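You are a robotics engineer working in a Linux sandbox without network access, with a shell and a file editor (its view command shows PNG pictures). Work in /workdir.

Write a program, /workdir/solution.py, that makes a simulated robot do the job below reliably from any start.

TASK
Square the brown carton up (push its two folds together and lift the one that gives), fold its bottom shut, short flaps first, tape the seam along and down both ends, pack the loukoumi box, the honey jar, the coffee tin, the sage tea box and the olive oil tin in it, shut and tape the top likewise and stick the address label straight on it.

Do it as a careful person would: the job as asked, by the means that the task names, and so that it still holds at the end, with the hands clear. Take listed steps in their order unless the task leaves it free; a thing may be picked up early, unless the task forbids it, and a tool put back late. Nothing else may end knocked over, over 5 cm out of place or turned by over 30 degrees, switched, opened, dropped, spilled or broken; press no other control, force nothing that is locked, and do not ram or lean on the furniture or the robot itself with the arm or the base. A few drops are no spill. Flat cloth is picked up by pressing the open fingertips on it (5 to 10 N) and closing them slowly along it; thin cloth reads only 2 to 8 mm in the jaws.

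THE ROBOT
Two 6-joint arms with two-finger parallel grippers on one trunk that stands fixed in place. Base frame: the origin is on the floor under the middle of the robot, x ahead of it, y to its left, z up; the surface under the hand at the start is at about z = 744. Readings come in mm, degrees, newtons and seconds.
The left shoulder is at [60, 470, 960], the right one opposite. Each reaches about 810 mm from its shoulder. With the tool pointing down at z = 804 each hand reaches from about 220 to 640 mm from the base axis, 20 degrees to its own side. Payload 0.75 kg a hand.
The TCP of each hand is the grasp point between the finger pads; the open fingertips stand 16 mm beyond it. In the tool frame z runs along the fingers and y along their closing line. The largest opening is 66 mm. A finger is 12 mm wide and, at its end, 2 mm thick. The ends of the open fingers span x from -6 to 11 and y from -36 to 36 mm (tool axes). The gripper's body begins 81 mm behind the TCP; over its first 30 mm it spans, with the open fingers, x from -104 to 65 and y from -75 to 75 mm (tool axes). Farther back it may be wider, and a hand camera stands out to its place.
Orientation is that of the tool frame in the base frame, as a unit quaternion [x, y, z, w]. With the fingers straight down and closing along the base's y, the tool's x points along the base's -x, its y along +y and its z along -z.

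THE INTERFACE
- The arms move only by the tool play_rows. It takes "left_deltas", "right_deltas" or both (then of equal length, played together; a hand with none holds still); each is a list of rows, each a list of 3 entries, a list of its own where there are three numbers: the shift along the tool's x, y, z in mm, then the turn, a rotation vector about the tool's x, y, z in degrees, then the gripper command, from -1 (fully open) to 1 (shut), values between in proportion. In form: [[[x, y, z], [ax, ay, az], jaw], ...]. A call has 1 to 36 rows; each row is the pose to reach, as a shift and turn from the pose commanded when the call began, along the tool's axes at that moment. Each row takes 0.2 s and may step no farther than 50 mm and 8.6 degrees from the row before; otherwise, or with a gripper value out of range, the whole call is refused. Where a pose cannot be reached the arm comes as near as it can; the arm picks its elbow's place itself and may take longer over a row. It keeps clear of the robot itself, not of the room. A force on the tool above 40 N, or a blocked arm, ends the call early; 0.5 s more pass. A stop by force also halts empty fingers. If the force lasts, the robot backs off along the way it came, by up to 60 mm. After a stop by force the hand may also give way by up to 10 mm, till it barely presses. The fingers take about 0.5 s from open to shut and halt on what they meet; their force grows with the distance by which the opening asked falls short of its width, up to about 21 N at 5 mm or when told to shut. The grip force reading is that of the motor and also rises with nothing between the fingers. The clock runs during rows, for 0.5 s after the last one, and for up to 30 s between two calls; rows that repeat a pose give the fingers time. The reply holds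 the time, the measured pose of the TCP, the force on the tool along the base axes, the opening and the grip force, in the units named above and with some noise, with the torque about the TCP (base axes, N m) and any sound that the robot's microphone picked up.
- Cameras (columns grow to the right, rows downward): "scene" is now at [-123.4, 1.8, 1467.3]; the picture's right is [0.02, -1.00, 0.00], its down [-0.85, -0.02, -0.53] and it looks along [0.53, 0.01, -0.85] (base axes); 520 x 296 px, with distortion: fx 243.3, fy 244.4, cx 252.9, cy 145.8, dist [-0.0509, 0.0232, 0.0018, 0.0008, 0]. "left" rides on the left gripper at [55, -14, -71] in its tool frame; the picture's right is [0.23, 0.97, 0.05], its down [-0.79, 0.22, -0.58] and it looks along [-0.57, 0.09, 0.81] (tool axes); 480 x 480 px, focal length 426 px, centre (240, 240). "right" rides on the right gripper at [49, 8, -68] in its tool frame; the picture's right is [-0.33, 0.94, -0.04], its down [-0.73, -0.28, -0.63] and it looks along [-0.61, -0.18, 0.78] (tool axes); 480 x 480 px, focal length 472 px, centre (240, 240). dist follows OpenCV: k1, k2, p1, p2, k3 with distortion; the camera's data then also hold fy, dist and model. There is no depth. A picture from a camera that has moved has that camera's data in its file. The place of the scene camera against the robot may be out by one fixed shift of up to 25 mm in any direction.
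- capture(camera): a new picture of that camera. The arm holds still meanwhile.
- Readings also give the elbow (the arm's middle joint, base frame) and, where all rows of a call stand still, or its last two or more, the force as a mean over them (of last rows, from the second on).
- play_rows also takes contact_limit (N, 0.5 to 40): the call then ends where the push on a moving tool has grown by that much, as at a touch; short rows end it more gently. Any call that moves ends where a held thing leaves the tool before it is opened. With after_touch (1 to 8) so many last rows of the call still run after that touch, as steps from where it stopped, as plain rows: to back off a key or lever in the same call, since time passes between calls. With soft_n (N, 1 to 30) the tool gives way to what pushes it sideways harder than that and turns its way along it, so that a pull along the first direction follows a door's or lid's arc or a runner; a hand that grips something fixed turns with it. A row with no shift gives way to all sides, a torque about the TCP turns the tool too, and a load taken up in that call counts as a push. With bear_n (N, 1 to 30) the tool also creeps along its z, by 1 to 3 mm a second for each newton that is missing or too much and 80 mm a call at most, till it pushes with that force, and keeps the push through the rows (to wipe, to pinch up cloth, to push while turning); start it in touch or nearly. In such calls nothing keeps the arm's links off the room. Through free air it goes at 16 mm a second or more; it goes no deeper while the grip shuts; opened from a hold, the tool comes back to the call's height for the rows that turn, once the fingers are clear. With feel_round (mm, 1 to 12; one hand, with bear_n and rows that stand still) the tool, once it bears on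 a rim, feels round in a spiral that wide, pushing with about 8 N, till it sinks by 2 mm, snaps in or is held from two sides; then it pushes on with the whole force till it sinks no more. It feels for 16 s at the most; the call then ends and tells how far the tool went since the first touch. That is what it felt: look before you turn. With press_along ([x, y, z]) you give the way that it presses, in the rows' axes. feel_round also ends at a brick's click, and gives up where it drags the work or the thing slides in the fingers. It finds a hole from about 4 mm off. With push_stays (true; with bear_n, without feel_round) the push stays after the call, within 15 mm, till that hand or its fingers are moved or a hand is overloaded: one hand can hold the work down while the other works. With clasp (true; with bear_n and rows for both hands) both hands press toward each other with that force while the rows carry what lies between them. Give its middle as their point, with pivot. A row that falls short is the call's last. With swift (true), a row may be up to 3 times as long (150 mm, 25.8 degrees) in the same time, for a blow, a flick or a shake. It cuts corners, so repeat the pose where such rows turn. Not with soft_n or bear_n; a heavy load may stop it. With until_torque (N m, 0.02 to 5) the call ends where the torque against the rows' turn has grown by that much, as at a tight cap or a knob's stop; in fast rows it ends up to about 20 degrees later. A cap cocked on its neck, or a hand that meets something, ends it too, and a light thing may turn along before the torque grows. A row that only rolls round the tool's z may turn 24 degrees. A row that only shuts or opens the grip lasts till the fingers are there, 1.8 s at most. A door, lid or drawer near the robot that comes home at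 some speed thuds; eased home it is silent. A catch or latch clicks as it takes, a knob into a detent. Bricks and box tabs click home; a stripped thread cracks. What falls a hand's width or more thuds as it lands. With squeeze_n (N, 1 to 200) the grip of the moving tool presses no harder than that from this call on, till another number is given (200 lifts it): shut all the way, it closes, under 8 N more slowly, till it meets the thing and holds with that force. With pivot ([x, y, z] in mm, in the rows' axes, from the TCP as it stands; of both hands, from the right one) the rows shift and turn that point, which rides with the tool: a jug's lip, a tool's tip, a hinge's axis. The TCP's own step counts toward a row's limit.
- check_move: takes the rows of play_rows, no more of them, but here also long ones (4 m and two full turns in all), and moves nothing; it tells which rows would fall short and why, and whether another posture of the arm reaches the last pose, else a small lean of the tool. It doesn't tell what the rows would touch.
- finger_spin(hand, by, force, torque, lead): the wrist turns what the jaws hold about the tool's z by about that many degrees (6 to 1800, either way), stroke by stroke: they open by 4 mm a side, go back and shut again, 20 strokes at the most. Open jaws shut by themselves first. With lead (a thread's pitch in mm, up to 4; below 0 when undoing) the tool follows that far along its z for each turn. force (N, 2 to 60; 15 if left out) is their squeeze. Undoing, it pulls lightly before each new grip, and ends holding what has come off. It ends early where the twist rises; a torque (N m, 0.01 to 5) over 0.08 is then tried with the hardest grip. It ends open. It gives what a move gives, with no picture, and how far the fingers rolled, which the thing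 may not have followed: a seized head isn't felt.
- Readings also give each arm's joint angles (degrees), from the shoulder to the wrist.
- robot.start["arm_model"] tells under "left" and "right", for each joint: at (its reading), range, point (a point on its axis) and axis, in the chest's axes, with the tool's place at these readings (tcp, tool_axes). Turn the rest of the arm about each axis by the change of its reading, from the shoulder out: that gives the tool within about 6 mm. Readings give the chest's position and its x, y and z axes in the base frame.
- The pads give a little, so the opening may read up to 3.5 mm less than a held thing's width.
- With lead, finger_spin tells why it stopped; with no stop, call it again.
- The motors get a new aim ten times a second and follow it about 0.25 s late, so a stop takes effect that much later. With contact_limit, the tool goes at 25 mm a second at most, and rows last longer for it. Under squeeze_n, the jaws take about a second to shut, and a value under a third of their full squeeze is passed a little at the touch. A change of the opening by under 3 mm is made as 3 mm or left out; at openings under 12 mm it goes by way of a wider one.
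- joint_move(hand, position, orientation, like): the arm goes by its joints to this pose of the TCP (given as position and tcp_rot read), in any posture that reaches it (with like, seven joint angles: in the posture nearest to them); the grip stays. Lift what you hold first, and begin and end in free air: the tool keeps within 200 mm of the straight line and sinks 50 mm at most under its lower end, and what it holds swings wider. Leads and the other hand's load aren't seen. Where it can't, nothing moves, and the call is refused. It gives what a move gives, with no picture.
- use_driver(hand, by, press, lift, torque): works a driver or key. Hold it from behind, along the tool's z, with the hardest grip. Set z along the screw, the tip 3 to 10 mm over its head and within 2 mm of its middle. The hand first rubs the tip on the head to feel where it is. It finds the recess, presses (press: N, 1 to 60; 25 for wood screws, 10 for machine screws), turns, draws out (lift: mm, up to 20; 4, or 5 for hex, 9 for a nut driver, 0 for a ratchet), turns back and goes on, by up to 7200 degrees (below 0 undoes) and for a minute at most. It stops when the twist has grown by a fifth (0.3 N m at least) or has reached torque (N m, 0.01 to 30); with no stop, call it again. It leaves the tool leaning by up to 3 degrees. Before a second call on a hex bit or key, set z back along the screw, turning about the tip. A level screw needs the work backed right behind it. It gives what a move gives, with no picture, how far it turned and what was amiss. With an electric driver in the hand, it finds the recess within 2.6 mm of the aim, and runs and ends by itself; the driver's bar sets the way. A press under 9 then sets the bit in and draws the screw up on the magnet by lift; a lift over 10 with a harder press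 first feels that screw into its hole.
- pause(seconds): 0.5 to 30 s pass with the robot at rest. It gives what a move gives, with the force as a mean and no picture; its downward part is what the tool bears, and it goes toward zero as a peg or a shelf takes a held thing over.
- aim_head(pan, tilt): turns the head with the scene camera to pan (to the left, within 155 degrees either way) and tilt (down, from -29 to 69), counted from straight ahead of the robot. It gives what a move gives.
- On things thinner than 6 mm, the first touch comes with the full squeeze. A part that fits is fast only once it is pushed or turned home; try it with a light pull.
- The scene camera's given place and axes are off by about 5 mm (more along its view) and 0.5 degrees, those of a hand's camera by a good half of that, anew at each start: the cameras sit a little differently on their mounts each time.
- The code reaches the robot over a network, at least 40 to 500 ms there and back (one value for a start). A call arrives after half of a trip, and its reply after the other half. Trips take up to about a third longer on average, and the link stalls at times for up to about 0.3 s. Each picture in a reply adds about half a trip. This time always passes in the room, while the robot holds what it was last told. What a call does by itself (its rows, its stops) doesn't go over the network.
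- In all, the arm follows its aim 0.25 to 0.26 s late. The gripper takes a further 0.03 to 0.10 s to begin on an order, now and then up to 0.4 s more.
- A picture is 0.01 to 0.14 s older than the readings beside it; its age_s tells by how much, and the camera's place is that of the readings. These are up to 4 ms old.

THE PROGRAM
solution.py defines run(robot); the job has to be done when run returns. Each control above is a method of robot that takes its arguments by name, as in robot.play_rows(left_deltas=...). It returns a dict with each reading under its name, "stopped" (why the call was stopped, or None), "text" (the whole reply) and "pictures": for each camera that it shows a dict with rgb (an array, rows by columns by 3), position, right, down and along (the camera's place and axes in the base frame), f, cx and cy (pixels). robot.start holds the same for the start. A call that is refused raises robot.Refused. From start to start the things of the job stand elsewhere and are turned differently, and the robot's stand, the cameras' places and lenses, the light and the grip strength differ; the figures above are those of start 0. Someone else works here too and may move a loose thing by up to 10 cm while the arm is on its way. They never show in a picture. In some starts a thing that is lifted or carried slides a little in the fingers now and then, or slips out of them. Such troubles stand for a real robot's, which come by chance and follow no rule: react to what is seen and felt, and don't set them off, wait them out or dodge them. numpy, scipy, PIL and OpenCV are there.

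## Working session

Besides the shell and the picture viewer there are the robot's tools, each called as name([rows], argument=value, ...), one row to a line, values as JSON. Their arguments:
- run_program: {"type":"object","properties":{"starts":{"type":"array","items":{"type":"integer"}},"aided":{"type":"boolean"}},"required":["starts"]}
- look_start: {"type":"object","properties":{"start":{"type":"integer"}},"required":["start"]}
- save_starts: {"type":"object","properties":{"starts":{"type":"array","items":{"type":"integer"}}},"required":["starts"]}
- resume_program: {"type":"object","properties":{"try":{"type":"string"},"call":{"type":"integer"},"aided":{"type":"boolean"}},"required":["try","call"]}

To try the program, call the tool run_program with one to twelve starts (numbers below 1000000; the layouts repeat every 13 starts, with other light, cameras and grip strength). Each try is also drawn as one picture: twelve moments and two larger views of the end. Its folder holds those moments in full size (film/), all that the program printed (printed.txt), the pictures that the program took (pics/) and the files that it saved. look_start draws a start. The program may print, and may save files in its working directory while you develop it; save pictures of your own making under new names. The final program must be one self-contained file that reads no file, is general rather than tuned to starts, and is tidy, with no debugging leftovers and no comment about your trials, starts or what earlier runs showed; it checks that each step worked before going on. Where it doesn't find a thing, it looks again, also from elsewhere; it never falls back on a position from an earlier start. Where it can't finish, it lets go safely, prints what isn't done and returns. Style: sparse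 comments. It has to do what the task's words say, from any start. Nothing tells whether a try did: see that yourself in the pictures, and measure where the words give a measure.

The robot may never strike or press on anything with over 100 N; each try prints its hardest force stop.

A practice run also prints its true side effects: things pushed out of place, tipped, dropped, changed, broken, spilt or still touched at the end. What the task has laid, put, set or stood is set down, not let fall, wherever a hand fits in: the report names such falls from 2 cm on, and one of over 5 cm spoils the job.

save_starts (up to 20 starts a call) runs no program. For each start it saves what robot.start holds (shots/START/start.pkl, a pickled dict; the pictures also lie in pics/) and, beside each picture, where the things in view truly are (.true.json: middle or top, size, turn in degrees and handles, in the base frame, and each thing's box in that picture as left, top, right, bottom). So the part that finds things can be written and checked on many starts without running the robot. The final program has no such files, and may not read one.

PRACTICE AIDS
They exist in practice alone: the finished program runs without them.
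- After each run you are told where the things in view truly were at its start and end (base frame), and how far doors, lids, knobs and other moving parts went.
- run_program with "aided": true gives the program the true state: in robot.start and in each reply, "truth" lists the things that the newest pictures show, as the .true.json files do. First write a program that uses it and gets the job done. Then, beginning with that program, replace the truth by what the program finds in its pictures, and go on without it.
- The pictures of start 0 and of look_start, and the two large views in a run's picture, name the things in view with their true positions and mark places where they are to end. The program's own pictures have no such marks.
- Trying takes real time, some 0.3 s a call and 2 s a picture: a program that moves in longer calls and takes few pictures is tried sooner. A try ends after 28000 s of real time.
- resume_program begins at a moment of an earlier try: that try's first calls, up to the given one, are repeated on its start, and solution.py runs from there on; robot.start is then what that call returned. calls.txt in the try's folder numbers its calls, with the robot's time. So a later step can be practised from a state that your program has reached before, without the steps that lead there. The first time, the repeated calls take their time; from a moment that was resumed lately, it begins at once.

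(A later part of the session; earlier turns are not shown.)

```bash
cd /workdir && cat src/fit.py src/sight.py
```

```text
# ---------------------------------------------------------------- fitting shapes to pictures

# Log red/green, log blue/green and log brightness, counted from the table's: means, then spreads.
PAINTS = {"table": (0, 0, -.1, .045, .05, .3), "brown": (.38, -.55, 0, .075, .14, .5),
          "orange": (.62, -.95, .1, .09, .26, .5), "red": (1.1, -.15, -.2, .24, .2, .6),
          "pink": (.5, -.05, .3, .12, .06, .5), "gold": (.23, -.55, .4, .06, .2, .3),
          "yellow": (.27, -1.3, .3, .08, .2, .5), "green": (-.3, -.5, -.6, .15, .2, .6),
          "white": (.11, -.1, .6, .04, .055, .17), "glare": (.03, -.1, .68, .05, .09, .1),
          "maroon": (.65, -.05, -.9, .16, .11, .3)}


def tones(rgb):
    r, g, b = np.moveaxis(np.log(cv2.GaussianBlur(rgb.astype(np.float32), (0, 0), 0.6) + 25), 2, 0)
    return np.dstack([r - g, b - g, np.maximum(np.maximum(r, g), b)])


def painted(view, paints):
    """For each pixel, how likely it has one of these paints."""
    def unlike(paint):
        mean, spread = np.float32(PAINTS[paint]).reshape(2, 3)
        return (((view.tones - mean) / spread) ** 2).sum(2)

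    if paints not in view.maps:
        rival = 10 if "table" in paints else np.minimum(unlike("table"), 10)
        view.maps[paints] = 0.5 + 0.5 * np.tanh((rival - np.min([unlike(p) for p in paints], 0)) / 4)
    return view.maps[paints]


def pick(image, pixels):
    """The image's values at an array of pixels; zero outside."""
    flat = np.clip(pixels, -9, 9999).reshape(-1, 1, 2).astype(np.float32)
    parts = [cv2.remap(image.astype(np.float32, copy=False), flat[k:k + 30000], None, cv2.INTER_LINEAR)
             for k in range(0, len(flat), 30000)]
    return np.concatenate(parts).reshape(*pixels.shape[:-1], *image.shape[2:])


def corners(p, R, size, sides=4):
    """The corners of a box or, with more sides, of a cylinder."""
    a = (np.arange(2 * sides) + 0.5) * 360 / sides
    ring = np.column_stack([cosd(a), sind(a)]) * (2 ** 0.5 if sides == 4 else 1.01)
    return p + (np.column_stack([ring, np.repeat([-1, 1], sides)]) * np.asarray(size) / 2) @ R.T


class Model:
    """shape(x) gives the corners of convex parts; x is expected within spread of its first value."""

    def __init__(self, shape, x, spread, *paints):
        self.shape, self.paints, self.spread = shape, paints, vec(*spread)
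        self.x, self.mean = vec(*x), vec(*x)
        self.hits = self.tries = 0

    @property
    def match(self):
        return self.hits / (self.tries + 3)

    def points(self, x):
        return np.vstack(self.shape(x))


def outline(view, parts):
    """Places on the outline, as weights of the corners, and their outward normals."""
    mask, first, spans, pixels = np.zeros(view.free.shape, np.uint8), 0, [], view.project(np.vstack(parts))
    for part in parts:
        u = pixels[first:first + len(part)]
        if ((part - view.p) @ view.R[:, 2]).min() > 25:
            hull = cv2.convexHull(u.astype(np.float32), returnPoints=False)[:, 0]
            cv2.fillConvexPoly(mask, u[hull].round().astype(np.int32), 1)
            ends = np.r_[0, np.cumsum(np.linalg.norm(u[np.roll(hull, -1)] - u[hull], axis=1))]
            at = np.interp(np.arange(1, ends[-1], 6 if view.hand else 1.5), ends, np.arange(len(ends)))
            k = at.astype(int)
            spans += zip(first + hull[k], first + np.roll(hull, -1)[k], at - k)
        first += len(part)
    if not spans:
        return np.zeros((0, first)), np.zeros((0, 2))
    i, j, t = map(np.array, zip(*spans))
    way = pixels[j] - pixels[i]
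    at, normal = pixels[i] + t[:, None] * way, way[:, ::-1] * [1, -1] / np.linalg.norm(way, axis=1, keepdims=True)
    ok = (pick(mask, at + 2 * normal) < 0.2) & (pick(view.free, at) > 0.99)
    every = np.eye(first)
    return every[i[ok]] * (1 - t[ok, None]) + every[j[ok]] * t[ok, None], normal[ok]


def edges(view, model, reach):
    """Where the paint ends, within reach (mm) of the outline: corner weights, normals, pixels, places tried."""
    parts = model.shape(model.x)
    weights, normal = outline(view, parts)
    if not len(normal):
        return weights, normal, normal, 0
    points = np.vstack(parts)
    at = weights @ view.project(points)
    n = int(np.clip(reach * view.focal[0] / norm(points.mean(0) - view.p), 2, 60)) + 4
    steps, rows = np.arange(-n, n + 1.0), np.arange(len(at))
    line = at[:, None] + steps[:, None] * normal[:, None]
    paint, free = pick(painted(view, model.paints), line), pick(view.free, line)
    drop = cv2.filter2D(paint, -1, np.float32([[1, 1, 1, 0, -1, -1, -1]]) / 3) * cv2.erode(free, np.ones((1, 7)))
    run = np.cumsum((paint - 0.35) * free, 1)
    beyond = (np.maximum.accumulate(run[:, ::-1], 1)[:, ::-1] - run) / n
    best = 4 + (drop * (1 - 0.4 * (steps / n) ** 2) - 2 * beyond)[:, 4:-4].argmax(1)
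    near = pick(view.rgb, line[rows[:, None], best[:, None] + np.arange(-4, 5)])
    slope = np.maximum(np.einsum("nkc,nc->nk", near[:, :-2] - near[:, 2:], near[:, 1] - near[:, -2]), 0)
    peak = 1 + slope[:, 1:-1].argmax(1)
    a, b, c = (slope[rows, peak + k] for k in (-1, 0, 1))
    offset = steps[best] + peak - 3 + np.clip((c - a) / np.maximum(4 * b - 2 * a - 2 * c, 1), -1, 1)
    ok = (drop - beyond)[rows, best] > 0.42
    return weights[ok], normal[ok], (at + offset[:, None] * normal)[ok], len(at)


def fit(models, views, reaches=(14, 10, 7, 5, 3, 3), cameras=None):
    """Fits the models' outlines; cameras, if given, is refined along with them."""
    sizes = np.cumsum([0] + [len(m.x) for m in models])
    own = sizes[-1]
    for reach in reaches:
        H = np.diag(np.r_[np.concatenate([m.spread ** -2 for m in models]), np.zeros(len(cameras.x) if cameras else 0)])
        g = np.r_[np.concatenate([(m.x - m.mean) / m.spread ** 2 for m in models]), np.zeros(len(H) - own)]
        if cameras:
            H[own:, own:], g[own:] = cameras.sure, cameras.sure @ (cameras.x - cameras.mean)
        nudged = [cameras.nudged(v) if cameras else ([], []) for v in views]
        for m, first in zip(models, sizes):
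            points = m.points(m.x)
            moved = np.array([m.points(m.x + 0.01 * e) for e in np.eye(len(m.x))])
            m.hits = m.tries = 0
            for v, (columns, others) in zip(views, nudged):
                weights, normal, seen, tries = edges(v, m, reach)
                u = v.project(points)
                r = ((weights @ u - seen) * normal).sum(1)
                rates = np.array([*v.project(moved.reshape(-1, 3)).reshape(len(m.x), -1, 2),
                                  *[o.project(points) for o in others]]) - u
                J = 100 * ((weights @ rates) * normal).sum(2)
                zoom = v.focal[0] / np.linalg.norm(weights @ points - v.p, axis=1)
                w = (0.5 if v.hand else 2) / (1 + (r / (0.5 + 0.25 * reach * zoom)) ** 2) / (1 if cameras else 1 + zoom ** 3)
                k = np.r_[first:first + len(m.x), own + np.array(columns, int)]
                H[np.ix_(k, k)] += (J * w) @ J.T
                g[k] += (J * w) @ r
                m.hits, m.tries = m.hits + (np.abs(r) < 0.7 + 1.5 * zoom).sum(), m.tries + tries
        step = -np.linalg.solve(H, g)
        for m, first in zip(models, sizes):
            m.x = m.x + step[first:first + len(m.x)]
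        if cameras:
            cameras.x = cameras.x + step[own:]
            cameras.place(views)


def likely_places(model, views, xs, ys, turns):
    """Values of x, which begins with place and yaw, at which the model has more of its paint than around."""
    shifts, shares = grid(xs, ys), []
    for turn in turns:
        parts = model.shape(model.x + turn * (np.arange(len(model.x)) == 2))
        inner = np.vstack([p.mean(0) + k * (p[::1 + len(p) // 9] - p.mean(0))
                           for p in parts for k in ((0.7,) if np.ptp(p, axis=0).max() < 350 else (0.3, 0.6, 0.8, 0.93))])
        places = (np.column_stack([shifts, np.zeros(len(shifts))])[:, None] + inner).reshape(-1, 3)
        yes, count = 0, 0.5 * len(inner)
        for v in views:
            u = v.project(places).reshape(len(shifts), -1, 2)
            yes = yes + pick(v.free * painted(v, model.paints), u).sum(1) * (1 if v.hand else 2)
            count = count + pick(0.3 + 0.7 * v.free, u).sum(1) * (1 if v.hand else 2)
        shares.append(yes / count)
    share = np.max(shares, 0).reshape(len(xs), -1).astype(np.float32)
    span = int(1.5 * np.ptp(inner[:, :2], axis=0).max() / (xs[1] - xs[0])) | 1
    merit = (share - 0.7 * cv2.morphologyEx(share, cv2.MORPH_OPEN, np.ones((span, span)))).ravel()
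    while merit.max() > 0.05:
        k = merit.argmax()
        merit[np.linalg.norm(shifts - shifts[k], axis=1) < 35] = 0
        yield model.x + np.r_[shifts[k], turns[np.argmax(shares, 0)[k]], np.zeros(len(model.x) - 3)]


def find(model, views, xs, ys, turns=(0,), spins=(0,), reaches=(26, 20, 14, 10, 7, 5, 3)):
    """Fits the model at the likeliest places, in each of the spins, till its outline is there."""
    best = copy(model)
    for _, x in zip(range(8), likely_places(model, views, xs, ys, turns)):
        for spin in spins:
            m = copy(model)
            m.x = m.mean = x + spin * (np.arange(len(x)) == 2)
            fit([m], views, reaches)
            best = max(best, m, key=lambda k: k.match - 0.002 * norm((k.x - k.mean) / k.spread) ** 2)
        if best.match > 0.55:
            break
    return best


def without(views, parts):
    """The views with these convex parts blanked out."""
    views = [copy(v) for v in views]
    for v in views:
        mask = np.zeros(v.free.shape, np.uint8)
        for part in parts:
            if ((part - v.p) @ v.R[:, 2]).min() > 10:
                cv2.fillConvexPoly(mask, cv2.convexHull(v.project(part).round().astype(np.int32)), 1)
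        v.free = v.free & (cv2.dilate(mask, np.ones((3, 3))) == 0)
    return views


def grid(*axes):
    return np.array(list(product(*axes)), float)


class Cameras:
    """Both arms' trims, then the scene camera's shift and turn."""

    def __init__(self, trims, covariance):
        self.x = self.mean = np.r_[trims.ravel(), np.zeros(6)]
        self.sure = np.diag(np.r_[np.tile(SPREAD, 2), [15.0] * 3, [0.5] * 3] ** -2)
        self.sure[:-6, :-6] = 0.7 * self.sure[:-6, :-6] + 0.3 * np.linalg.inv(covariance)

    def columns(self, hand):
        n = len(SPREAD)
        return np.arange(*{"left": (0, n), "right": (n, 2 * n), None: (2 * n, 2 * n + 6)}[hand])

    def place(self, views):
        for v in views:
            v.place(self.x[self.columns(v.hand)])

    def nudged(self, view):
        k = self.columns(view.hand)
        return k, [copy(view).place(self.x[k] + 0.01 * e) for e in np.eye(len(k))]


# Usual size and paints.
GOODS = {"loukoumi box": ((100, 52, 33), "pink"), "honey jar": ((53, 53, 64), "gold", "orange"),
         "coffee tin": ((55, 55, 72), "red", "maroon", "white", "glare"), "sage tea box": ((62, 42, 70), "yellow"),
         "olive oil tin": ((52, 34, 72), "green")}
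GUN, LABEL = "red tape gun", "address label"
GUN_BLOCKS = [((35, 5), (112, 120, 58)), ((115, -40), (80, 55, 58)), ((-88, -16.5), (134, 26, 34))]
GUN_BALLS = [(138, -52, 15, 14), (138, -52, 43, 14), (35, 8.5, 29, 56), (95, -30, 29, 30), (-40, -16.5, 29, 18)]
FRINGE = 1.7    # by which things are larger than their paint


def gun_parts(p, R):
    return [corners(p + R @ vec(35, 8.5, 29), R, (108, 108, 48), 24), corners(p + R @ vec(-90, -16.5, 29), R, (125, 22, 30))]


def thing_model(thing, slack=0.001):
    """Also has thing(x); slack is the share by which the size may differ."""
    def moved(x):
        size = x[[3, 3 if thing.round else 4, 5]]
        if thing.name not in GOODS:
            return thing.at((*x[:2], thing.p[2] + x[5] - thing.size[2]), x[2])
        return Thing(thing.name, (*x[:2], thing.p[2] + (x[5] - thing.size[2]) / 2), 0 if thing.round else x[2], size)

    def shape(x):
        t = moved(x)
        if t.name == GUN:
            return gun_parts(t.p - 29 * Z, turn_z(t.yaw))
        return [corners(t.p, turn_z(t.yaw), t.size - FRINGE * (t.name in GOODS), 20 if t.round else 4)]

    spread = slack * (thing.size if thing.name in GOODS else np.full(3, 60))
    paints = {GUN: ("orange", "red"), LABEL: ("white", "glare")}.get(thing.name) or GOODS[thing.name][1:]
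    model = Model(shape, [*thing.p[:2], thing.yaw, *thing.size], [30, 30, 30, *spread], *paints)
    model.thing = moved
    return model


def leaflet_model(table):
    def shape(x):
        R = turn_z(x[2]) @ turn_y(29)
        return [corners(vec(*x[:2], table) + 151 * R[:, 2], R, (2, 420, 302))]

    return Model(shape, [0, 0, 0], [40, 40, 20], "white")


def carton_parts(c):
    return [corners(b.p, b.R, 2 * b.half) for b in c.boxes()]


def carton_model(c, opening, flaps=(0.1,) * 4, height=0.02):
    """Also has carton(x); opening and flaps are how far these may differ from c."""
    def carton(x):
        k = c.but({(wall, HEAD): x[5 + wall] for wall in range(4)}, x[4])
        return k.moved(k.middle + x[[0, 1, 3]], turn_z(x[2]))

    model = Model(lambda x: carton_parts(carton(x)),
                  [0, 0, 0, 0, c.opening, *[c.flaps[wall, HEAD] for wall in range(4)]],
                  [30, 30, 15, height, opening, *flaps], "brown")
    model.carton = carton
    return model


# ---------------------------------------------------------------- looking

# Postures from which the hands see the table with their joints spread widely.
SURVEY = {"left": [(-11, -29, 129, 15, 68, -82), (2, 7, 119, 52, 76, -38), (-6, 1, 123, -103, -26, -7),
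                   (37, 40, 75, -88, -20, -14), (57, -41, 154, -65, 44, -9), (44, 5, 96, -39, 48, -19),
                   (53, 0, 93, -41, 81, -78), (49, 7, 119, 8, -20, -158), (69, 53, 45, -49, 97, -160),
                   (74, 40, 69, -91, 80, -22), (64, 32, 73, -10, 58, 75), (15, 1, 93, 44, 82, 77)],
          "right": [(-41, 10, 128, 45, 94, -19), (3, -6, 115, -26, 56, -117), (30, 34, 55, 7, 65, -114),
                    (69, 51, 48, -64, 101, -157), (52, -8, 97, -40, 86, -74), (48, 7, 134, -62, 80, 30),
                    (37, 6, 89, 9, 50, 66), (29, -4, 142, -82, -48, 158), (-15, 1, 130, 78, 48, 135),
                    (8, -10, 102, 46, 82, 78), (-31, -1, 118, 61, 67, 33), (-18, 12, 103, 74, 87, 3)]}


def clear_of_arms(view, arms):
    """The pixels that the robot and what it holds do not cover."""
    mask = np.zeros(view.free.shape, np.uint8)
    for arm in arms:
        centres, radii, _ = arm_balls(arm, arm.true_q, arm.width)
        depth = (centres - view.p) @ view.R[:, 2]
        sizes = (radii + (5 if view.hand == arm.name else 13)) * view.focal[0] / np.maximum(depth, 1)
        for u, size in zip(view.project(centres)[depth > radii + 8], sizes[depth > radii + 8]):
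            cv2.circle(mask, tuple(u.round().astype(int).tolist()), int(size) + 1, 1, -1)
    if not view.hand:
        cv2.fillPoly(mask, [view.project([(x, y * side, 830) for x, side in ((155, 1), (-20, -1))
                                          for y in range(-700, 701, 100)]).round().astype(np.int32)], 1)
    return mask == 0


class Sight(Planner):
    def __init__(self, robot):
        super().__init__(robot)
        self.cameras = self.carton = self.gun = None
        self.blue, self.things, self.clutter, self.sights = {}, {}, np.zeros((0, 2)), []

    def look(self, arm=None):
        view = super().look(arm)
        if self.cameras:
            self.cameras.place([view])
            view.tones = tones(view.rgb) - self.blue[view.hand]
        view.free = clear_of_arms(view, self.arms)
        return view

    def tour(self):
        self.table = 744.0
        self.room = {"low": [Box((500, 0, 770), np.eye(3), (900, 2400, 160))],
                     "far": [Box((850, 0, 880), np.eye(3), (420, 2400, 270))]}
        for arm in self.arms:
            self.park(arm, jaw=OPEN)
        self.call("aim_head", pan=-9, tilt=50)
        views = []
        for arm in self.arms:
            for q in SURVEY[arm.name]:
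                self.travel(arm, vec(*q))
                views.append(self.look(arm))
            self.park(arm)
        return views + [self.look()]

    def survey(self):
        views = self.tour()
        found = adjust(views[:-1], feature_tracks(views[:-1]))
        expect(found, "the hand cameras show too little to calibrate the arms")
        self.cameras = Cameras(*found[:2])
        self.take_stock(views)
        for arm in self.arms:
            arm.trim = self.cameras.x[self.cameras.columns(arm.name)]
            self.jump(arm, arm.aim.p, arm.aim.R, arm.solve(arm.aim.p, arm.aim.R, arm.aim_q))

    def take_stock(self, views):
        """Finds the table's colour and all things, and trues the cameras on them."""
        middle = grid(range(330, 720, 8), range(-620, 380, 8), [self.table])
        for hand in ("left", "right", None):
            seen = np.vstack([pick(tones(v.rgb) * v.free[..., None], v.project(middle)) for v in views if v.hand == hand])
            seen = seen[seen[:, 2] > 4.3]
            cool = seen[:, 1] - seen[:, 0]
            self.blue[hand] = np.median(seen[cool > np.percentile(cool, 80) - 0.12], 0)
        for v in views:
            v.tones = tones(v.rgb) - self.blue[v.hand]
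        flat = find(carton_model(Carton((400, -150, self.table + BOARD), turn_z(-90), 2.7), 0.1, height=10), views[::2],
                    range(-160, 200, 20), range(-140, 160, 20), range(-40, 41, 8), reaches=(35, 25, 18, 12, 8, 5))
        fit([flat], views, (30, 20, 12, 8), self.cameras)
        expect(flat.match > 0.3, "the carton is not to be seen")
        self.table = flat.carton(flat.x).p[2] - BOARD
        rest = without(views, flat.shape(flat.x))
        models = [self.search(name, rest) for name in (GUN, LABEL, *GOODS)]
        models = [m for m in models if m.match > 0.35]
        fit([flat, *models], views, (8, 5, 4, 3), self.cameras)
        self.carton = flat.carton(flat.x)
        self.table = self.carton.p[2] - BOARD
        leaflet = find(leaflet_model(self.table), rest, range(560, 1060, 20), range(-500, 200, 20), range(-24, 25, 12),
                       reaches=(80, 60, 45, 30, 18, 12, 8))
        R = turn_z(leaflet.x[2]) @ turn_y(29)
        self.room = {"leaflet": [Box(vec(*leaflet.x[:2], self.table) + R @ vec(60, 0, 151), R, (140, 450, 320))]}
        for m in models:
            self.note(m.thing(m.x))
        self.map_table(views)
        return flat, leaflet, models

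    def search(self, name, views):
        """Looks for a thing wherever such a thing may be."""
        size = {GUN: (307, 125, 58), LABEL: (76, 114, 0.2)}.get(name) or GOODS[name][0]
        size = self.things[name].size if name in self.things else size
        model = thing_model(Thing(name, (0, 0, self.table + (75.5 if name == LABEL else size[2] / 2)), 0, size),
                            0.001 if name in self.things else 0.06)
        if name == GUN:
            return find(model, views, range(230, 780, 16), range(-780, -330, 16), range(-84, 109, 12), range(-60, 61, 20))
        if name == LABEL:
            return find(model, views, range(350, 800, 10), range(-120, 400, 10), range(-135, -44, 15))
        return find(model, views, range(200, 800, 8), range(-260, 520, 8), spins=range(0, 180, 180 if size[0] == size[1] else 30))

    def note(self, thing):
        R = turn_z(thing.yaw)
        self.things[thing.name], self.room[thing.name] = thing, [thing.box()]
        if thing.name == GUN:
            self.room[GUN] = [Box(thing.p + R @ vec(*at, 0), R, size) for at, size in GUN_BLOCKS]
        if thing.name == LABEL:
            self.room["feeder"] = [Box(thing.p + R @ vec(0, 25.5, -38.5), R, (120, 118, 74))]
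        return thing

    def map_table(self, views):
        """Notes the places at which there is no table, or something unknown on it."""
        xs, ys = range(100, 1000, 10), range(-1000, 800, 10)
        places = grid(xs, ys, [self.table])
        seen = np.array([pick(v.free, v.project(places)) * (1 if v.hand else 2) for v in views])
        blue = np.array([pick(painted(v, ("table",)), v.project(places)) for v in views])
        bare = ((seen * blue).sum(0) > 0.4 * seen.sum(0) + 0.1).reshape(len(xs), -1).astype(np.uint8)
        _, parts, stats, _ = cv2.connectedComponentsWithStats(cv2.morphologyEx(bare, cv2.MORPH_OPEN, np.ones((4, 4))))
        large = 1 + np.flatnonzero(stats[1:, 4] > 0.25 * stats[1:, 4].max())
        top = cv2.fillConvexPoly(0 * bare, cv2.convexHull(cv2.findNonZero(np.isin(parts, large).astype(np.uint8))), 1)
        known = (distance(places, self.obstacles() + self.carton.boxes()) < 60).reshape(bare.shape)
        strange = cv2.morphologyEx(((bare == 0) & ~known).astype(np.uint8), cv2.MORPH_OPEN, np.ones((3, 3)))
        self.clutter = places[((top == 0) | (strange > 0)).ravel(), :2]

    def table_at(self, p):
        return np.linalg.norm(self.clutter - p[:2], axis=1).min() - 5

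    def room_at(self, p):
        return min(self.table_at(p), distance(p, self.obstacles()))

    def glance(self, target, radius):
        """Pictures from the head and from each hand that faces the target."""
        views = [self.look()]
        for arm in self.arms:
            to = (target - arm.p) @ arm.R - arm.mount[0]
            if unit(to) @ arm.mount[1][:, 2] > cosd(24 + np.degrees(np.arctan2(radius, norm(to)))):
                views.append(self.look(arm))
        return views

    def others(self, name=None):
        """The shapes of what stands on the table, but for one thing."""
        models = [thing_model(thing) for key, thing in self.things.items() if key != name and key in self.room]
        return [part for m in models for part in m.shape(m.x)]

    def see_carton(self, opening=1.5):
        c = self.carton
        flaps = [0.1 if c.flaps[wall, HEAD] > 89.5 else 0.6 + abs(c.flaps[wall, HEAD]) / 12 for wall in range(4)]
        model, views = carton_model(c, opening, flaps), without(self.glance(c.middle, 110), self.others())
        best = copy(model)
        fit([best], views, (26, 20, 14, 10, 7, 5, 3))
        if best.match < 0.6:
            span = range(-140, 141, 14)
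            best = max(best, find(model, views, span, span, range(-30, 31, 10)), key=lambda m: m.match)
        expect(best.match > 0.45, "the carton is not as expected")
        self.carton, self.sights = best.carton(best.x), views
        return self.carton

    def contrast(self, patch, around, weights):
        """How much a patch of the carton (in its axes) stood out in the latest pictures."""
        c, found = self.carton, [0]
        for v in self.sights:
            pixels = [v.project(c.middle + points @ c.R.T) for points in (patch, around)]
            normal = c.R @ (np.sign(patch[0]) * (np.ptp(patch, axis=0) == 0))
            seen = [pick(v.tones @ weights, u)[pick(v.free, u) > 0.99] for u in pixels]
            if unit(v.p - c.middle - c.R @ patch[0]) @ normal > 0.25 and all(len(s) > 0.4 * len(u) for s, u in zip(seen, pixels)):
                found.append(np.median(seen[0]) - np.median(seen[1]))
        return max(found)

    def see_thing(self, name):
        """Where the thing is now; if it has been moved, the hands have a closer look."""
        if name in self.things:
            model = thing_model(self.things[name])
            fit([model], without([self.look()], carton_parts(self.carton)), (12, 8, 5))
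            if model.match > 0.4 and norm((model.x - model.mean)[:2]) < 6 or model.tries < 12:
                return self.note(self.things[name])
        return self.seek(name)

    def seek(self, name):
        boxes, views = self.carton.boxes() + [Box((500, 0, self.table), np.eye(3), (900, 2000, 160))], []
        self.room.pop(name, None)
        for arm in self.arms:
            self.park(arm, self.carton.boxes(), OPEN)
        views.append(self.look())
        for sight in ([], [(400, 250), (600, 200)], [(400, -100), (600, -100), (450, -550)]):
            for x, y in sight:
                at = vec(x, y, self.table)
                views.append(self.look(self.face(self.left if y > 0 else self.right, at + vec(-90, 0, 380), at, boxes)))
            model = self.search(name, without(views, carton_parts(self.carton) + self.others(name)))
            if model.match > 0.25:
                at = model.thing(model.x).p
                arm = self.left if at[1] > 0 else self.right
                for side in (-40, 40):
                    eye = at + 130 * turn_z(heading(shoulder(arm.name) - at) + side)[:, 0] + 240 * Z
                    views.append(self.look(self.face(arm, eye, at, boxes)))
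                self.park(arm, boxes)
                model = self.search(name, without(views, carton_parts(self.carton)))
                if model.match > 0.4:
                    return self.note(model.thing(model.x))
        raise Trouble(f"the {name} is not to be seen")

    def confirm(self, arm, thing, slack=12):
        """By how much the thing lies off its noted place, as the hand above it sees it."""
        model = thing_model(thing)
        model.spread[:3] = 6
        fit([model], without([self.look(arm)], carton_parts(self.carton)), (14, 10, 6, 4, 3))
        seen = self.things[thing.name] = model.thing(model.x)
        expect(model.match > 0.3 or model.tries < 15, f"the {thing.name} is no longer there")
        expect(norm(seen.p - thing.p) < slack and abs(seen.yaw - thing.yaw) < slack, f"the {thing.name} has moved")
        return seen.p - thing.p

    def see_gun(self):
        """How the gun hangs in the jaws."""
        arm, (p, R) = self.right, self.gun

        def hang(x):
            return turn_y(x[2]) @ p + vec(x[0], 0, x[1]), turn_y(x[2]) @ R

        def shape(x):
            p, R = hang(x)
            return gun_parts(arm.p + arm.R @ p, arm.R @ R)

        model, arm.held = Model(shape, [0, 0, 0], [4, 4, 6], "orange", "red"), []
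        fit([model], self.glance(model.points(model.x).mean(0), 60), (26, 20, 14, 10, 7, 5, 3))
        expect(model.match > 0.3, "the tape gun is not in the hand as expected")
        self.hang_gun(*hang(model.x))

    def hang_gun(self, p, R):
        self.gun, self.right.held = (p, R), [(*(p + R @ ball[:3]), ball[3]) for ball in GUN_BALLS]
```

```bash
cd /workdir && cat src/square.py src/turn.py src/pack.py
```

```text
# ---------------------------------------------------------------- squaring up

# Opening, lift of the right fold and push between the folds.
UNFOLDING = [(2, 0, 0), *[(2, lift, 8) for lift in (0, 0.7, 1.4, 2.1, 2.8, 16)], (12, 0, 15), (17, 0, 15), (26, 0, 8),
             (38, 0, 4), (52, 0, 3), (66, 0, 3), (80, 0, 3), (90, 0, 2)]
GIVEN = 11


class Squaring(Sight):
    def drag(self, goal):
        """Slides the flat carton under the right fingertips."""
        c, arm = self.carton, self.right
        shift, by = (goal.middle - c.middle) * [1, 1, 0], wrap(goal.yaw - c.yaw)
        steps = [(0, 70, 0), (0, 12, 0), (0, 4, 7), (0.5, 4, 7), (1, 4, 7), (1, 12, 0), (1, 70, 0)]
        options = [[tip_at(vec(*(c.middle + t * shift)[:2], self.table + 4 + up), leaning(0, toward + t * by),
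                           push=push * (0.5 * (t > 0) * shift / (norm(shift) + 5) - Z)) for t, up, push in steps]
                   for toward in range(0, 360, 30)]
        self.move(arm, *self.approach(arm, options, touched(c.boxes(), 30), OPEN), step=7, turn=2)
        self.park(arm, goal.boxes())
        self.carton = goal
        self.see_carton(0.1)

    def plan_unfolding(self, vigour):
        """The fingers rest on the table so that their corners meet the folds at the height of the creases."""
        c, plans = self.carton, []
        a, b, _ = c.R.T

        def stage(slide, opening):
            k = c.but(opening=opening)
            return k.moved(k.middle + np.interp(opening, (50, 88), (0, slide)) * a)

        def stop(n, slide, lean, rise, opening, lift, push, out=0, up=0):
            tilt, rise = np.interp(opening, (50, 88), (25 + lean / 12, 46)), np.interp(opening, (50, 80), (0, rise))
            at = stage(slide, opening).p - (123 + 0.7 * out - rise * cosd(opening) / sind(opening)) * a + n * b
            up += 9 * sind(tilt) - 1 + rise
            return tip_at(vec(*at[:2], self.table + up), rot(a, lean) @ leaning(tilt, c.yaw), jaw_for(2),
                          (push + vigour * (push > 10)) * a - 5 * (push > 5) * Z)

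        def ram(n, slide, tilt, roll, skew, opening, lift, push, out=0, up=0, press=0):
            p, along, *_ = stage(slide, opening).wall(RIGHT)
            R, gape = leaning(tilt, c.yaw + 180 + skew, roll), 8.1 / sind(tilt) - 4 + 5 * (opening > 45)
            at = p + 80 * along + n * b + (out + 8 * abs(sind(skew))) * a + (lift + up - 2) * Z
            return tip_at(at - (gape / 2 + 2) * np.sign(R[2, 1]) * R[:, 1], R, jaw_for(gape),
                          -(push + vigour * (push > 10)) * a - press * Z)

        steps = [(2, 0, 0, 9, 95), (2, 0, 0, 9, 22), (2, 0, 0, 9), *UNFOLDING]
        stops, rams = grid((0, 12, 24), (25, 60)), grid((35, 29), (90, -90), (0, -18, 18, -35, 35))
        for n, slide in product((-30, 0, 30), (50, 0)):
            boxes = [touched(stage(slide, s[0]).boxes(), 50) for s in steps]
            with suppress(Trouble):
                left = self.choose(self.left, [[stop(n, slide, *kind, *s) for s in steps] for kind in stops], boxes, 2,
                                   stops @ [0.05, 0.02], room=8, mate=False)
                merit = self.rating[0] + 0.3 * min(left[1][:3 + GIVEN, 2].min() - 60, 0)
                options = [[ram(n, slide, *kind, *s) for s in steps + [(93, 0, 2, 0, 0, 15)]] for kind in rams]
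                right = self.choose(self.right, options, boxes + boxes[-1:], 14, np.abs(rams - [35, 0, 0]) @ [0.3, 0, 0.1],
                                    room=8, mate=False)
                plans.append((merit + self.rating[0], {self.left: left, self.right: right}))
        expect(plans, "no room to push the carton's folds together")
        return max(plans, key=lambda plan: plan[0])[1]

    def unfold(self, vigour=0):
        c, plans = self.carton, self.plan_unfolding(vigour)
        paths = self.start_both(plans, c.boxes(), jaw_for(16))
        self.move_both({arm: ways[:1] for arm, ways in paths.items()}, step=12, free=True)
        self.move_both({arm: ways[1:3] for arm, ways in paths.items()}, step=4)
        self.move_both({arm: ways[3:2 + GIVEN] for arm, ways in paths.items()}, step=4)
        try:
            self.carton = c.but(opening=UNFOLDING[GIVEN - 1][0])
            expect(self.see_carton(4).opening > 25, "the carton's folds do not give")
        except Trouble:
            self.carton = c
            self.move_both({arm: [Way(w.p, w.R, push=0.4 * w.push) for w in ways[GIVEN:6:-1]] +
                            [back(ways[7], by, up, jaw_for(40)) for by, up in ((0, 8), (25, 8), (30, 70))] for arm, ways in paths.items()}, step=6)
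            raise
        self.move_both({arm: ways[2 + GIVEN:] for arm, ways in paths.items()}, step=6)
        fold = self.left.tip + 3 * c.R[:, 0]
        self.carton = Carton(c.p + ((fold - c.p) @ c.R[:, 0] + 120) * c.R[:, 0], c.R, 93)
        self.spy()
        left, a = self.left.aim, c.R[:, 0]
        self.move(self.left, *[Way(left.p - out * a + up * Z, left.R) for out, up in ((10, 0), (32, 2), (45, 70))], step=6)
        self.spy()
        self.see_carton(4)

    def lock(self):
        """Bends in the left short flap, which keeps the walls from springing back."""
        c, arm = self.carton, self.left
        steps = [(-35, 62), (0, 58), (35, 62), (58, 68), (78, 72), (45, 62), (10, 62), (-35, 62)]

        def on(angle, radius, height, tilt, skew, roll):
            crease, _, way, out = c.flap(LEFT, HEAD, angle)
            return tip_at(crease + radius * way + 3 * out + height * Z, leaning(tilt, c.yaw + skew, roll),
                          push=-max(0, angle - 30) / 25 * out)

        options = [[on(*step, *kind) for step in steps]
                   for kind in product((10, 40), (82, 68, 54, 42), (0, 15, 30, 45), range(0, 360, 45))]
        boxes = [c.but({(LEFT, HEAD): max(angle, 38 * (k > 4))}).boxes(LEFT, (LEFT, HEAD), depth=65) for k, (angle, _) in enumerate(steps)]
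        self.move(arm, *self.approach(arm, options, boxes, SHUT, room=8, least=0), step=8)
        self.spy()
        self.move(self.right, *[back(self.right.aim, by, up) for by, up in ((0, 6), (40, -15), (110, -15))], step=6)
        self.carton = c.but({(LEFT, HEAD): 36}, 81)
        self.see_carton(5)


# ---------------------------------------------------------------- moving the carton

FACING = -92.0


class Handling(Squaring):
    def stand_up(self, spot):
        """Takes the lying carton by its upper flap and stands it on its foot."""
        c, arm = self.carton, self.right
        start, goal = c.middle, vec(*spot[:2], self.table + c.stand - 1)

        def turn(t):
            return turn_z(t * wrap(FACING - c.yaw)) @ rot(c.R[:, 0], -90 * t)

        def carried(w, t, high=True):
            at = start + t * (goal - start)
            return Way((vec(*at[:2], self.table + 170) if high else at) + turn(t) @ (w.p - start), turn(t) @ w.R)

        def hold(s, slant, flip, dip=0):
            crease, along, way, out = c.flap(BACK, HEAD, -dip)
            return tip_at(crease + s * along + 45 * way, frame(rot(out, slant) @ -way, y=flip * out))

        options, costs = [], []
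        for s, slant, flip, dip in product((0, 25, -25), range(-10, 61, 10), (1, -1), (0, 12, 24)):
            w, first = hold(s, slant, flip), back(hold(s, slant, flip, dip), 0, 15 - 0.9 * dip)
            down, clear = carried(w, 1, False), (55 + 10 * sind(slant)) / cosd(slant)
            options.append([back(first, clear, 85), back(first, clear), back(first, 20), hold(s, slant, flip, dip),
                            *[carried(w, t) for t in np.linspace(dip / 90, 1, 7)], down, back(down, 75)])
            costs.append(0.05 * abs(s) + 0.03 * abs(slant - 25) + 0.1 * dip)
        self.park(self.left, c.boxes())
        ways = self.approach(arm, options, [c.boxes()] * 2 + [[]] * 11, OPEN, costs=np.array(costs), room=8)
        self.move(arm, *ways[:3], step=12)
        self.jaws(arm, SHUT, 4)
        self.move(arm, *ways[3:-2], step=14, turn=4)
        self.move(arm, ways[-2], step=7)
        self.carton = c.moved(goal + Z, turn(1))
        self.see_carton(4)

    def let_go_of_flap(self):
        self.jaws(self.right, jaw_for(40))
        self.move(self.right, back(self.right.aim, 75))
        self.see_carton()

    def lay_over(self):
        """Clasps the end walls with the fingertips and lays the carton on its side, its foot toward the robot."""
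        c = self.carton
        a, n, turn = c.R[:, 0], c.R[:, 2], rot(c.R[:, 0], -90)
        steps = [(0, 40, 145, 0), (0, 12, 131.5, 0), (0, 0, 131.5, 0), (0, 0, 131.5, 11),
                 *[(t, 0, 172, 11) for t in np.linspace(0, 1, 5)], (1, 0, 83, 11), (1, 0, 84, 0), (1, 40, 110, 0)]

        def way(arm, roll, t, out, height, push):
            inward, M = -c.wall(LEFT if arm is self.left else RIGHT)[2], rot(a, -90 * t)
            R = rot(np.cross(Z, inward), 5) @ M @ leaning(90, heading(inward), roll)
            at = vec(*c.middle[:2], self.table + height) + M @ (-(124 + out) * inward - 48 * n + 18 * Z)
            return Way(at - R @ vec(2, 0, TIP), R, jaw_for(24), push * M @ inward)

        paths = {arm: self.approach(arm, [[way(arm, roll, *s) for s in steps] for roll in range(0, 360, 15)],
                                    [c.boxes()] + [[]] * (len(steps) - 1), jaw_for(24)) for arm in self.arms}
        self.move_both(paths, step=8, turn=5)
        self.carton = c.moved(vec(*c.middle[:2], self.table + 84), turn).upended()
        self.see_carton()

    def plan_slide(self, hold, shift, by):
        """Paths on which the open hands clasp the carton by opposite walls or corners and move it."""
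        c, plans, merit = self.carton, {}, 0.15 * abs(by) + 3 * len(hold)
        steps = [(0, 35, 65, 0), (0, 25, 0, 0), (0, 0, 0, 0), (0, 0, 0, 7), *[(t, 0, 0, 7) for t in np.linspace(0, 1, 5)],
                 (1, 0, 0, 7), (1, 0, 0, 0), (1, 25, 0, 0), (1, 35, 65, 0)]
        slants = ((0, 0), (0, 40), (-10, 20), (10, 20), (-22, 0), (22, 0)) if len(hold) == 2 else ((0, 0),)
        leans = [(tilt, roll, *slant) for tilt, roll, slant in product((3, 14, 25, 40, 55, 68), (0, 180), slants)]
        costs = np.array([0.1 * abs(skew) + 0.06 * follow for _, _, skew, follow in leans])
        stages = [c.moved(c.middle + t * shift, turn_z(t * by)) for t, *_ in steps]
        for arm, walls in zip(self.arms, (hold, [(wall + 2) % 4 for wall in hold])):
            outward = sum(c.wall(wall)[2] for wall in walls)
            edge = sum(c.wall(wall)[0] - c.middle for wall in walls) + BOARD * outward

            def way(tilt, roll, skew, follow, t, out, up, push):
                M, skew = turn_z(t * by), skew + np.clip(by, -follow, follow) * (0.5 - t)
                inward, out = M @ unit(-outward), out + 6 * cosd(tilt) + max(0, 0.6 * (19 - tilt))
                at = c.middle + t * shift + M @ edge + 33 * (len(hold) - 1) * turn_z(-skew) @ inward - out * inward
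                return tip_at(at + (up + 22 - 0.3 * tilt) * Z, leaning(tilt, heading(inward) + skew, roll), OPEN,
                              -push * M @ unit(edge))

            boxes = [stage.boxes(*walls, *product(walls, (HEAD, FOOT)), depth=65) for stage in stages]
            plans[arm] = self.choose(arm, [[way(*lean, *s) for s in steps] for lean in leans], boxes, 66, costs,
                                     room=8, mate=False)
            merit += self.rating[0]
        return merit, by, plans

    def slide(self, spot, by):
        """Moves the carton to the spot and turns it by as much of the angle as the hands can in one go."""
        c = self.carton
        shift = vec(*(spot - c.middle)[:2], 0)
        found = []
        holds = [[wall, (wall + 1) % 4][:n] for wall in range(4) for n in (1, 2)]
        for turn, hold in product(np.sign(by) * np.arange(min(abs(by), 90), min(abs(by), 10) - 0.1, -10), holds):
            askew = wrap(heading(sum(c.wall(wall)[2] for wall in hold)) + turn / 2 - 112)
            if abs(askew) + abs(turn) / 2 < 30 + 20 * len(hold):
                with suppress(Trouble):
                    found.append(self.plan_slide(hold, shift, turn))
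        expect(found, "no way to move the carton")
        _, turn, plans = max(found, key=lambda f: f[0] + 3 * (f[1] == by))
        self.move_both(self.start_both(plans, c.boxes(), OPEN), step=12)
        c = c.moved(c.middle + shift, turn_z(turn))
        self.carton = c.half_turned() if c.R[1, 0] > 0 else c
        return turn + wrap(self.see_carton().yaw - c.yaw, 180)

    def place(self, spot, by=0, slack=12):
        """Brings the standing carton to the spot, facing the robot, and turns it round on the way by this angle."""
        by += FACING - self.carton.yaw
        for _ in range(8):
            if abs(by) < 2 + slack / 6 and norm((spot - self.carton.middle)[:2]) < slack:
                return
            by -= self.slide(spot, by)
        raise Trouble("the carton does not get to its place")


# ---------------------------------------------------------------- packing

# Where each thing goes in the carton (along, across), and the heading and tilt with which the hand fits in.
LAYOUT = {"loukoumi box": (20, 10, 124, 19), "honey jar": (-72, -39, 230, 33), "coffee tin": (8, -40, 232, 32),
          "sage tea box": (25, 36, 90, 27), "olive oil tin": (-57, 37, 123, 27)}


def grip(thing, tilt, toward):
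    """The way down to a grip near the thing's top."""
    way = Way(thing.p + (thing.size[2] / 2 - 5 - 0.0022 * tilt ** 2) * Z, leaning(tilt, toward))
    return [back(way, 0, 75), back(way, 0, 35), way]


def carrying(thing, there, tilt, start, turn, height):
    """The path that takes a thing there, with its foot at this height between."""
    take, put = grip(thing, tilt, start), grip(there, tilt, start + turn)
    a, b = take[-1].p, put[-1].p
    level = a[2] + height - thing.p[2] + thing.size[2] / 2
    over = [Way(vec(*(a + t * (b - a))[:2], level), leaning(tilt, start + t * turn)) for t in np.linspace(0, 1, 7)]
    return take + over + put


class Packing(Handling):
    def carry(self, arm, thing, plan, width, gape, release):
        (ways, q), boxes = plan, self.carton.boxes() + [thing.box()]
        self.park(self.other(arm), boxes)
        self.travel(arm, q[0], boxes, jaw_for(gape))
        off = self.confirm(arm, thing)
        take = [Way(w.p + off, w.R) for w in ways[:4]]
        self.move(arm, take[1], step=10, free=True)
        self.move(arm, take[2], step=10)
        self.grasp(arm, thing.name, width, 8, 10 if "box" in thing.name else 200)
        self.move(arm, take[3], *ways[4:-3], step=20, free=True)
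        self.move(arm, ways[-3], step=12, free=True)
        self.move(arm, *ways[-2:], step=9)
        self.jaws(arm, jaw_for(release), squeeze_n=200)
        self.move(arm, ways[-2], ways[-3], ways[-4], step=14)

    def berth(self, thing):
        """The thing at its place in the carton, and the hand's heading and tilt there."""
        c, (s, n, toward, tilt) = self.carton, LAYOUT[thing.name]
        changes = grid((-4, 0, 4), (-8, -4, 0, 4, 8), (-8, -4, 0, 4, 8))
        floor = vec(*c.middle[:2], self.table + 6 + thing.size[2] / 2)
        kinds = [(thing.at(floor + c.R @ vec(s, 0, n + a), 0), c.yaw + toward + b, tilt + d) for a, b, d in changes]
        options = [[back(grip(there, tilt, toward)[2], 0, up) for up in range(160, -1, -32)] for there, toward, tilt in kinds]
        ways, _ = self.choose(self.right, options, c.boxes(), min(66, thing.size[1] + 20), np.abs(changes) @ [0.4, 0.1, 0.1],
                              room=8, least=-4, mate=False)
        return kinds[options.index(ways)]

    def plan_packing(self, thing, there, toward, tilt):
        options = [carrying(thing, there, tilt, start, (toward - start) % 360 - around, self.table + 205)
                   for start in thing.yaw + np.arange(0, 360, 20 if thing.round else 180) for around in (0, 360)]
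        return self.choose(self.right, options, [self.carton.boxes()] * 9 + [[]] * 4, 66, mate=False, room=8, least=3)

    def handovers(self, thing, berth):
        """Free places within both hands' reach from which the right hand can pack this thing."""
        spots, places = [], []
        for x, y in product(range(240, 560, 25), range(-150, 180, 25)):
            p = vec(x, y, thing.p[2] - 1)
            room = min(self.room_at(p), distance(p, self.carton.boxes()) - 45) - thing.size[0] / 2
            if room > 8:
                spots.append((max(norm(p - shoulder(hand)) for hand in SIDE) - 2 * min(room, 45), *p))
        for (cost, *p), yaw in product(sorted(spots)[:40], range(0, 180, 180 if thing.round else 20)):
            with suppress(Trouble):
                self.plan_packing(thing.at(p, yaw), *berth)
                places.append((thing.at(p, yaw), 0.03 * cost - self.rating[0]))
            if len(places) > (8 if thing.round else 30):
                break
        return places

    def draw_out(self, thing):
        """Takes a hemmed-in thing by one end and draws it along the table into the open."""
        arm, boxes, box = self.left, self.carton.boxes(), thing.box()
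        rim = box.p + (grid((-1, -.5, 0, .5, 1), (-1, 0, 1), [0]) * box.half) @ box.R.T
        rim, u = np.vstack([rim, rim + 50 * Z]), box.R[:, 0]

        def room(shift):
            gaps = [distance(rim + t * shift, self.obstacles() + boxes).min() for t in np.linspace(0, 1, 6)]
            return min(gaps[-1], self.table_at(box.p + shift) - 30) * (min(gaps) >= min(gaps[0] - 1, 8))

        shift = max((far * turn_z(a)[:, 0] for a in range(0, 360, 15) for far in (20, 35, 50)), key=room)
        kinds, options = grid((0, 15, 30, 45), (0, 180), (-.7, -.4, .4, .7), (0, -12, 12)), []
        for tilt, turn, end, lean in kinds:
            way = grip(thing, tilt, thing.yaw + turn)[2]
            options.append([Way(way.p + end * box.half[0] * u + t * shift + up * Z, rot(u, lean) @ way.R)
                            for t, up in ((0, 75), (0, 50), (0, 25), (0, 0), (1, 2), (1, 75))])
        ways, q = self.choose(arm, options, boxes, 66, np.abs(kinds) @ [0.02, 0, 3, 0.25], room=8, least=-4, mate=False)
        self.park(self.right, boxes)
        self.travel(arm, q[0], boxes + [box], OPEN)
        self.move(arm, ways[2], step=10, free=True)
        self.move(arm, ways[3], step=8)
        self.grasp(arm, thing.name, thing.size[1], 8, 6)
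        self.move(arm, ways[4], step=6)
        self.jaws(arm, OPEN, squeeze_n=200)
        self.move(arm, ways[5])
        self.things[thing.name] = thing.at(thing.p + shift, thing.yaw)
        self.confirm(arm, self.things[thing.name], 99)

    def bring_near(self, thing, berth):
        boxes, places, plans = self.carton.boxes(), self.handovers(thing, berth), []
        expect(places, f"no place from which to pack the {thing.name}")
        sides = [0] if thing.round or thing.size[0] > 60 else [0, 90]
        for arm, tilt, side, play in product(self.arms, (12, 28, 42, 56, 70), sides, (26, 11)):
            width = thing.size[0 if side else 1]
            gape = min(width + play, 66)
            skews = [0] if thing.round or gape < width + 20 else [0, -20, 20]
            starts = list(product(thing.yaw + side + np.arange(0, 360, 15 if thing.round else 180), skews))
            ends = [(there, there.yaw + side + k, cost) for there, cost in places
                    for k in range(0, 360, 30 if thing.round else 180)]
            with suppress(Trouble):
                takes = [grip(thing, tilt, start + skew) for start, skew in starts]
                costs = np.array([0.4 * abs(skew) for _, skew in starts])
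                start = sum(starts[takes.index(self.choose(arm, takes, boxes, gape, costs, 10, 1, False)[0])])
                merit = self.rating[0] - 0.1 * tilt + 0.3 * (gape - width)
                if all(merit > plan[0] for plan in plans):
                    paths = [carrying(thing, there, tilt, start, wrap(end - start), self.table + 100) for there, end, _ in ends]
                    plan = self.choose(arm, paths, boxes, gape, np.array([e[2] for e in ends]), 10, 1, False)
                    plans.append((merit + self.rating[0], arm, plan, ends[paths.index(plan[0])][0], width, gape))
        if not plans:
            expect(not thing.round, f"no way to fetch the {thing.name}")
            return self.draw_out(thing)
        _, arm, plan, there, width, gape = max(plans, key=lambda p: p[0])
        self.carry(arm, thing, plan, width, gape, gape)
        self.note(there.at(there.p + Z, there.yaw))
        self.park(self.left, boxes)

    def pack(self, name):
        for _ in range(4):
            thing = self.see_thing(name)
            del self.room[name]
            berth, plan = self.berth(thing), None
            with suppress(Trouble):
                plan = self.plan_packing(thing, *berth)
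            if plan:
                self.carry(self.right, thing, plan, thing.size[1], 66, thing.size[1] + 12)
                return self.see_carton()
            self.bring_near(thing, berth)
        raise Trouble(f"no way to pack the {name}")

    def make_room(self):
        """Pushes the loukoumi box to the right end wall."""
        c, arm = self.carton, self.right

        def way(s, n, z, toward, tilt):
            at = vec(*(c.middle + s * c.R[:, 0] + n * c.R[:, 2])[:2], self.table + z)
            return tip_at(at, leaning(tilt, c.yaw + toward))

        ways = [way(-35, 2, 215, 30, 4), way(-35, 2, 26, 30, 4), way(-8, 2, 26, 25, 6), way(25, 0, 26, 5, 10),
                way(66, 0, 26, 0, 26), way(35, 0, 30, 0, 20), way(30, 0, 215, 0, 20)]
        self.move(arm, *self.approach(arm, [ways], c.boxes(), jaw_for(50), least=-5), step=9)
        self.see_carton()
```

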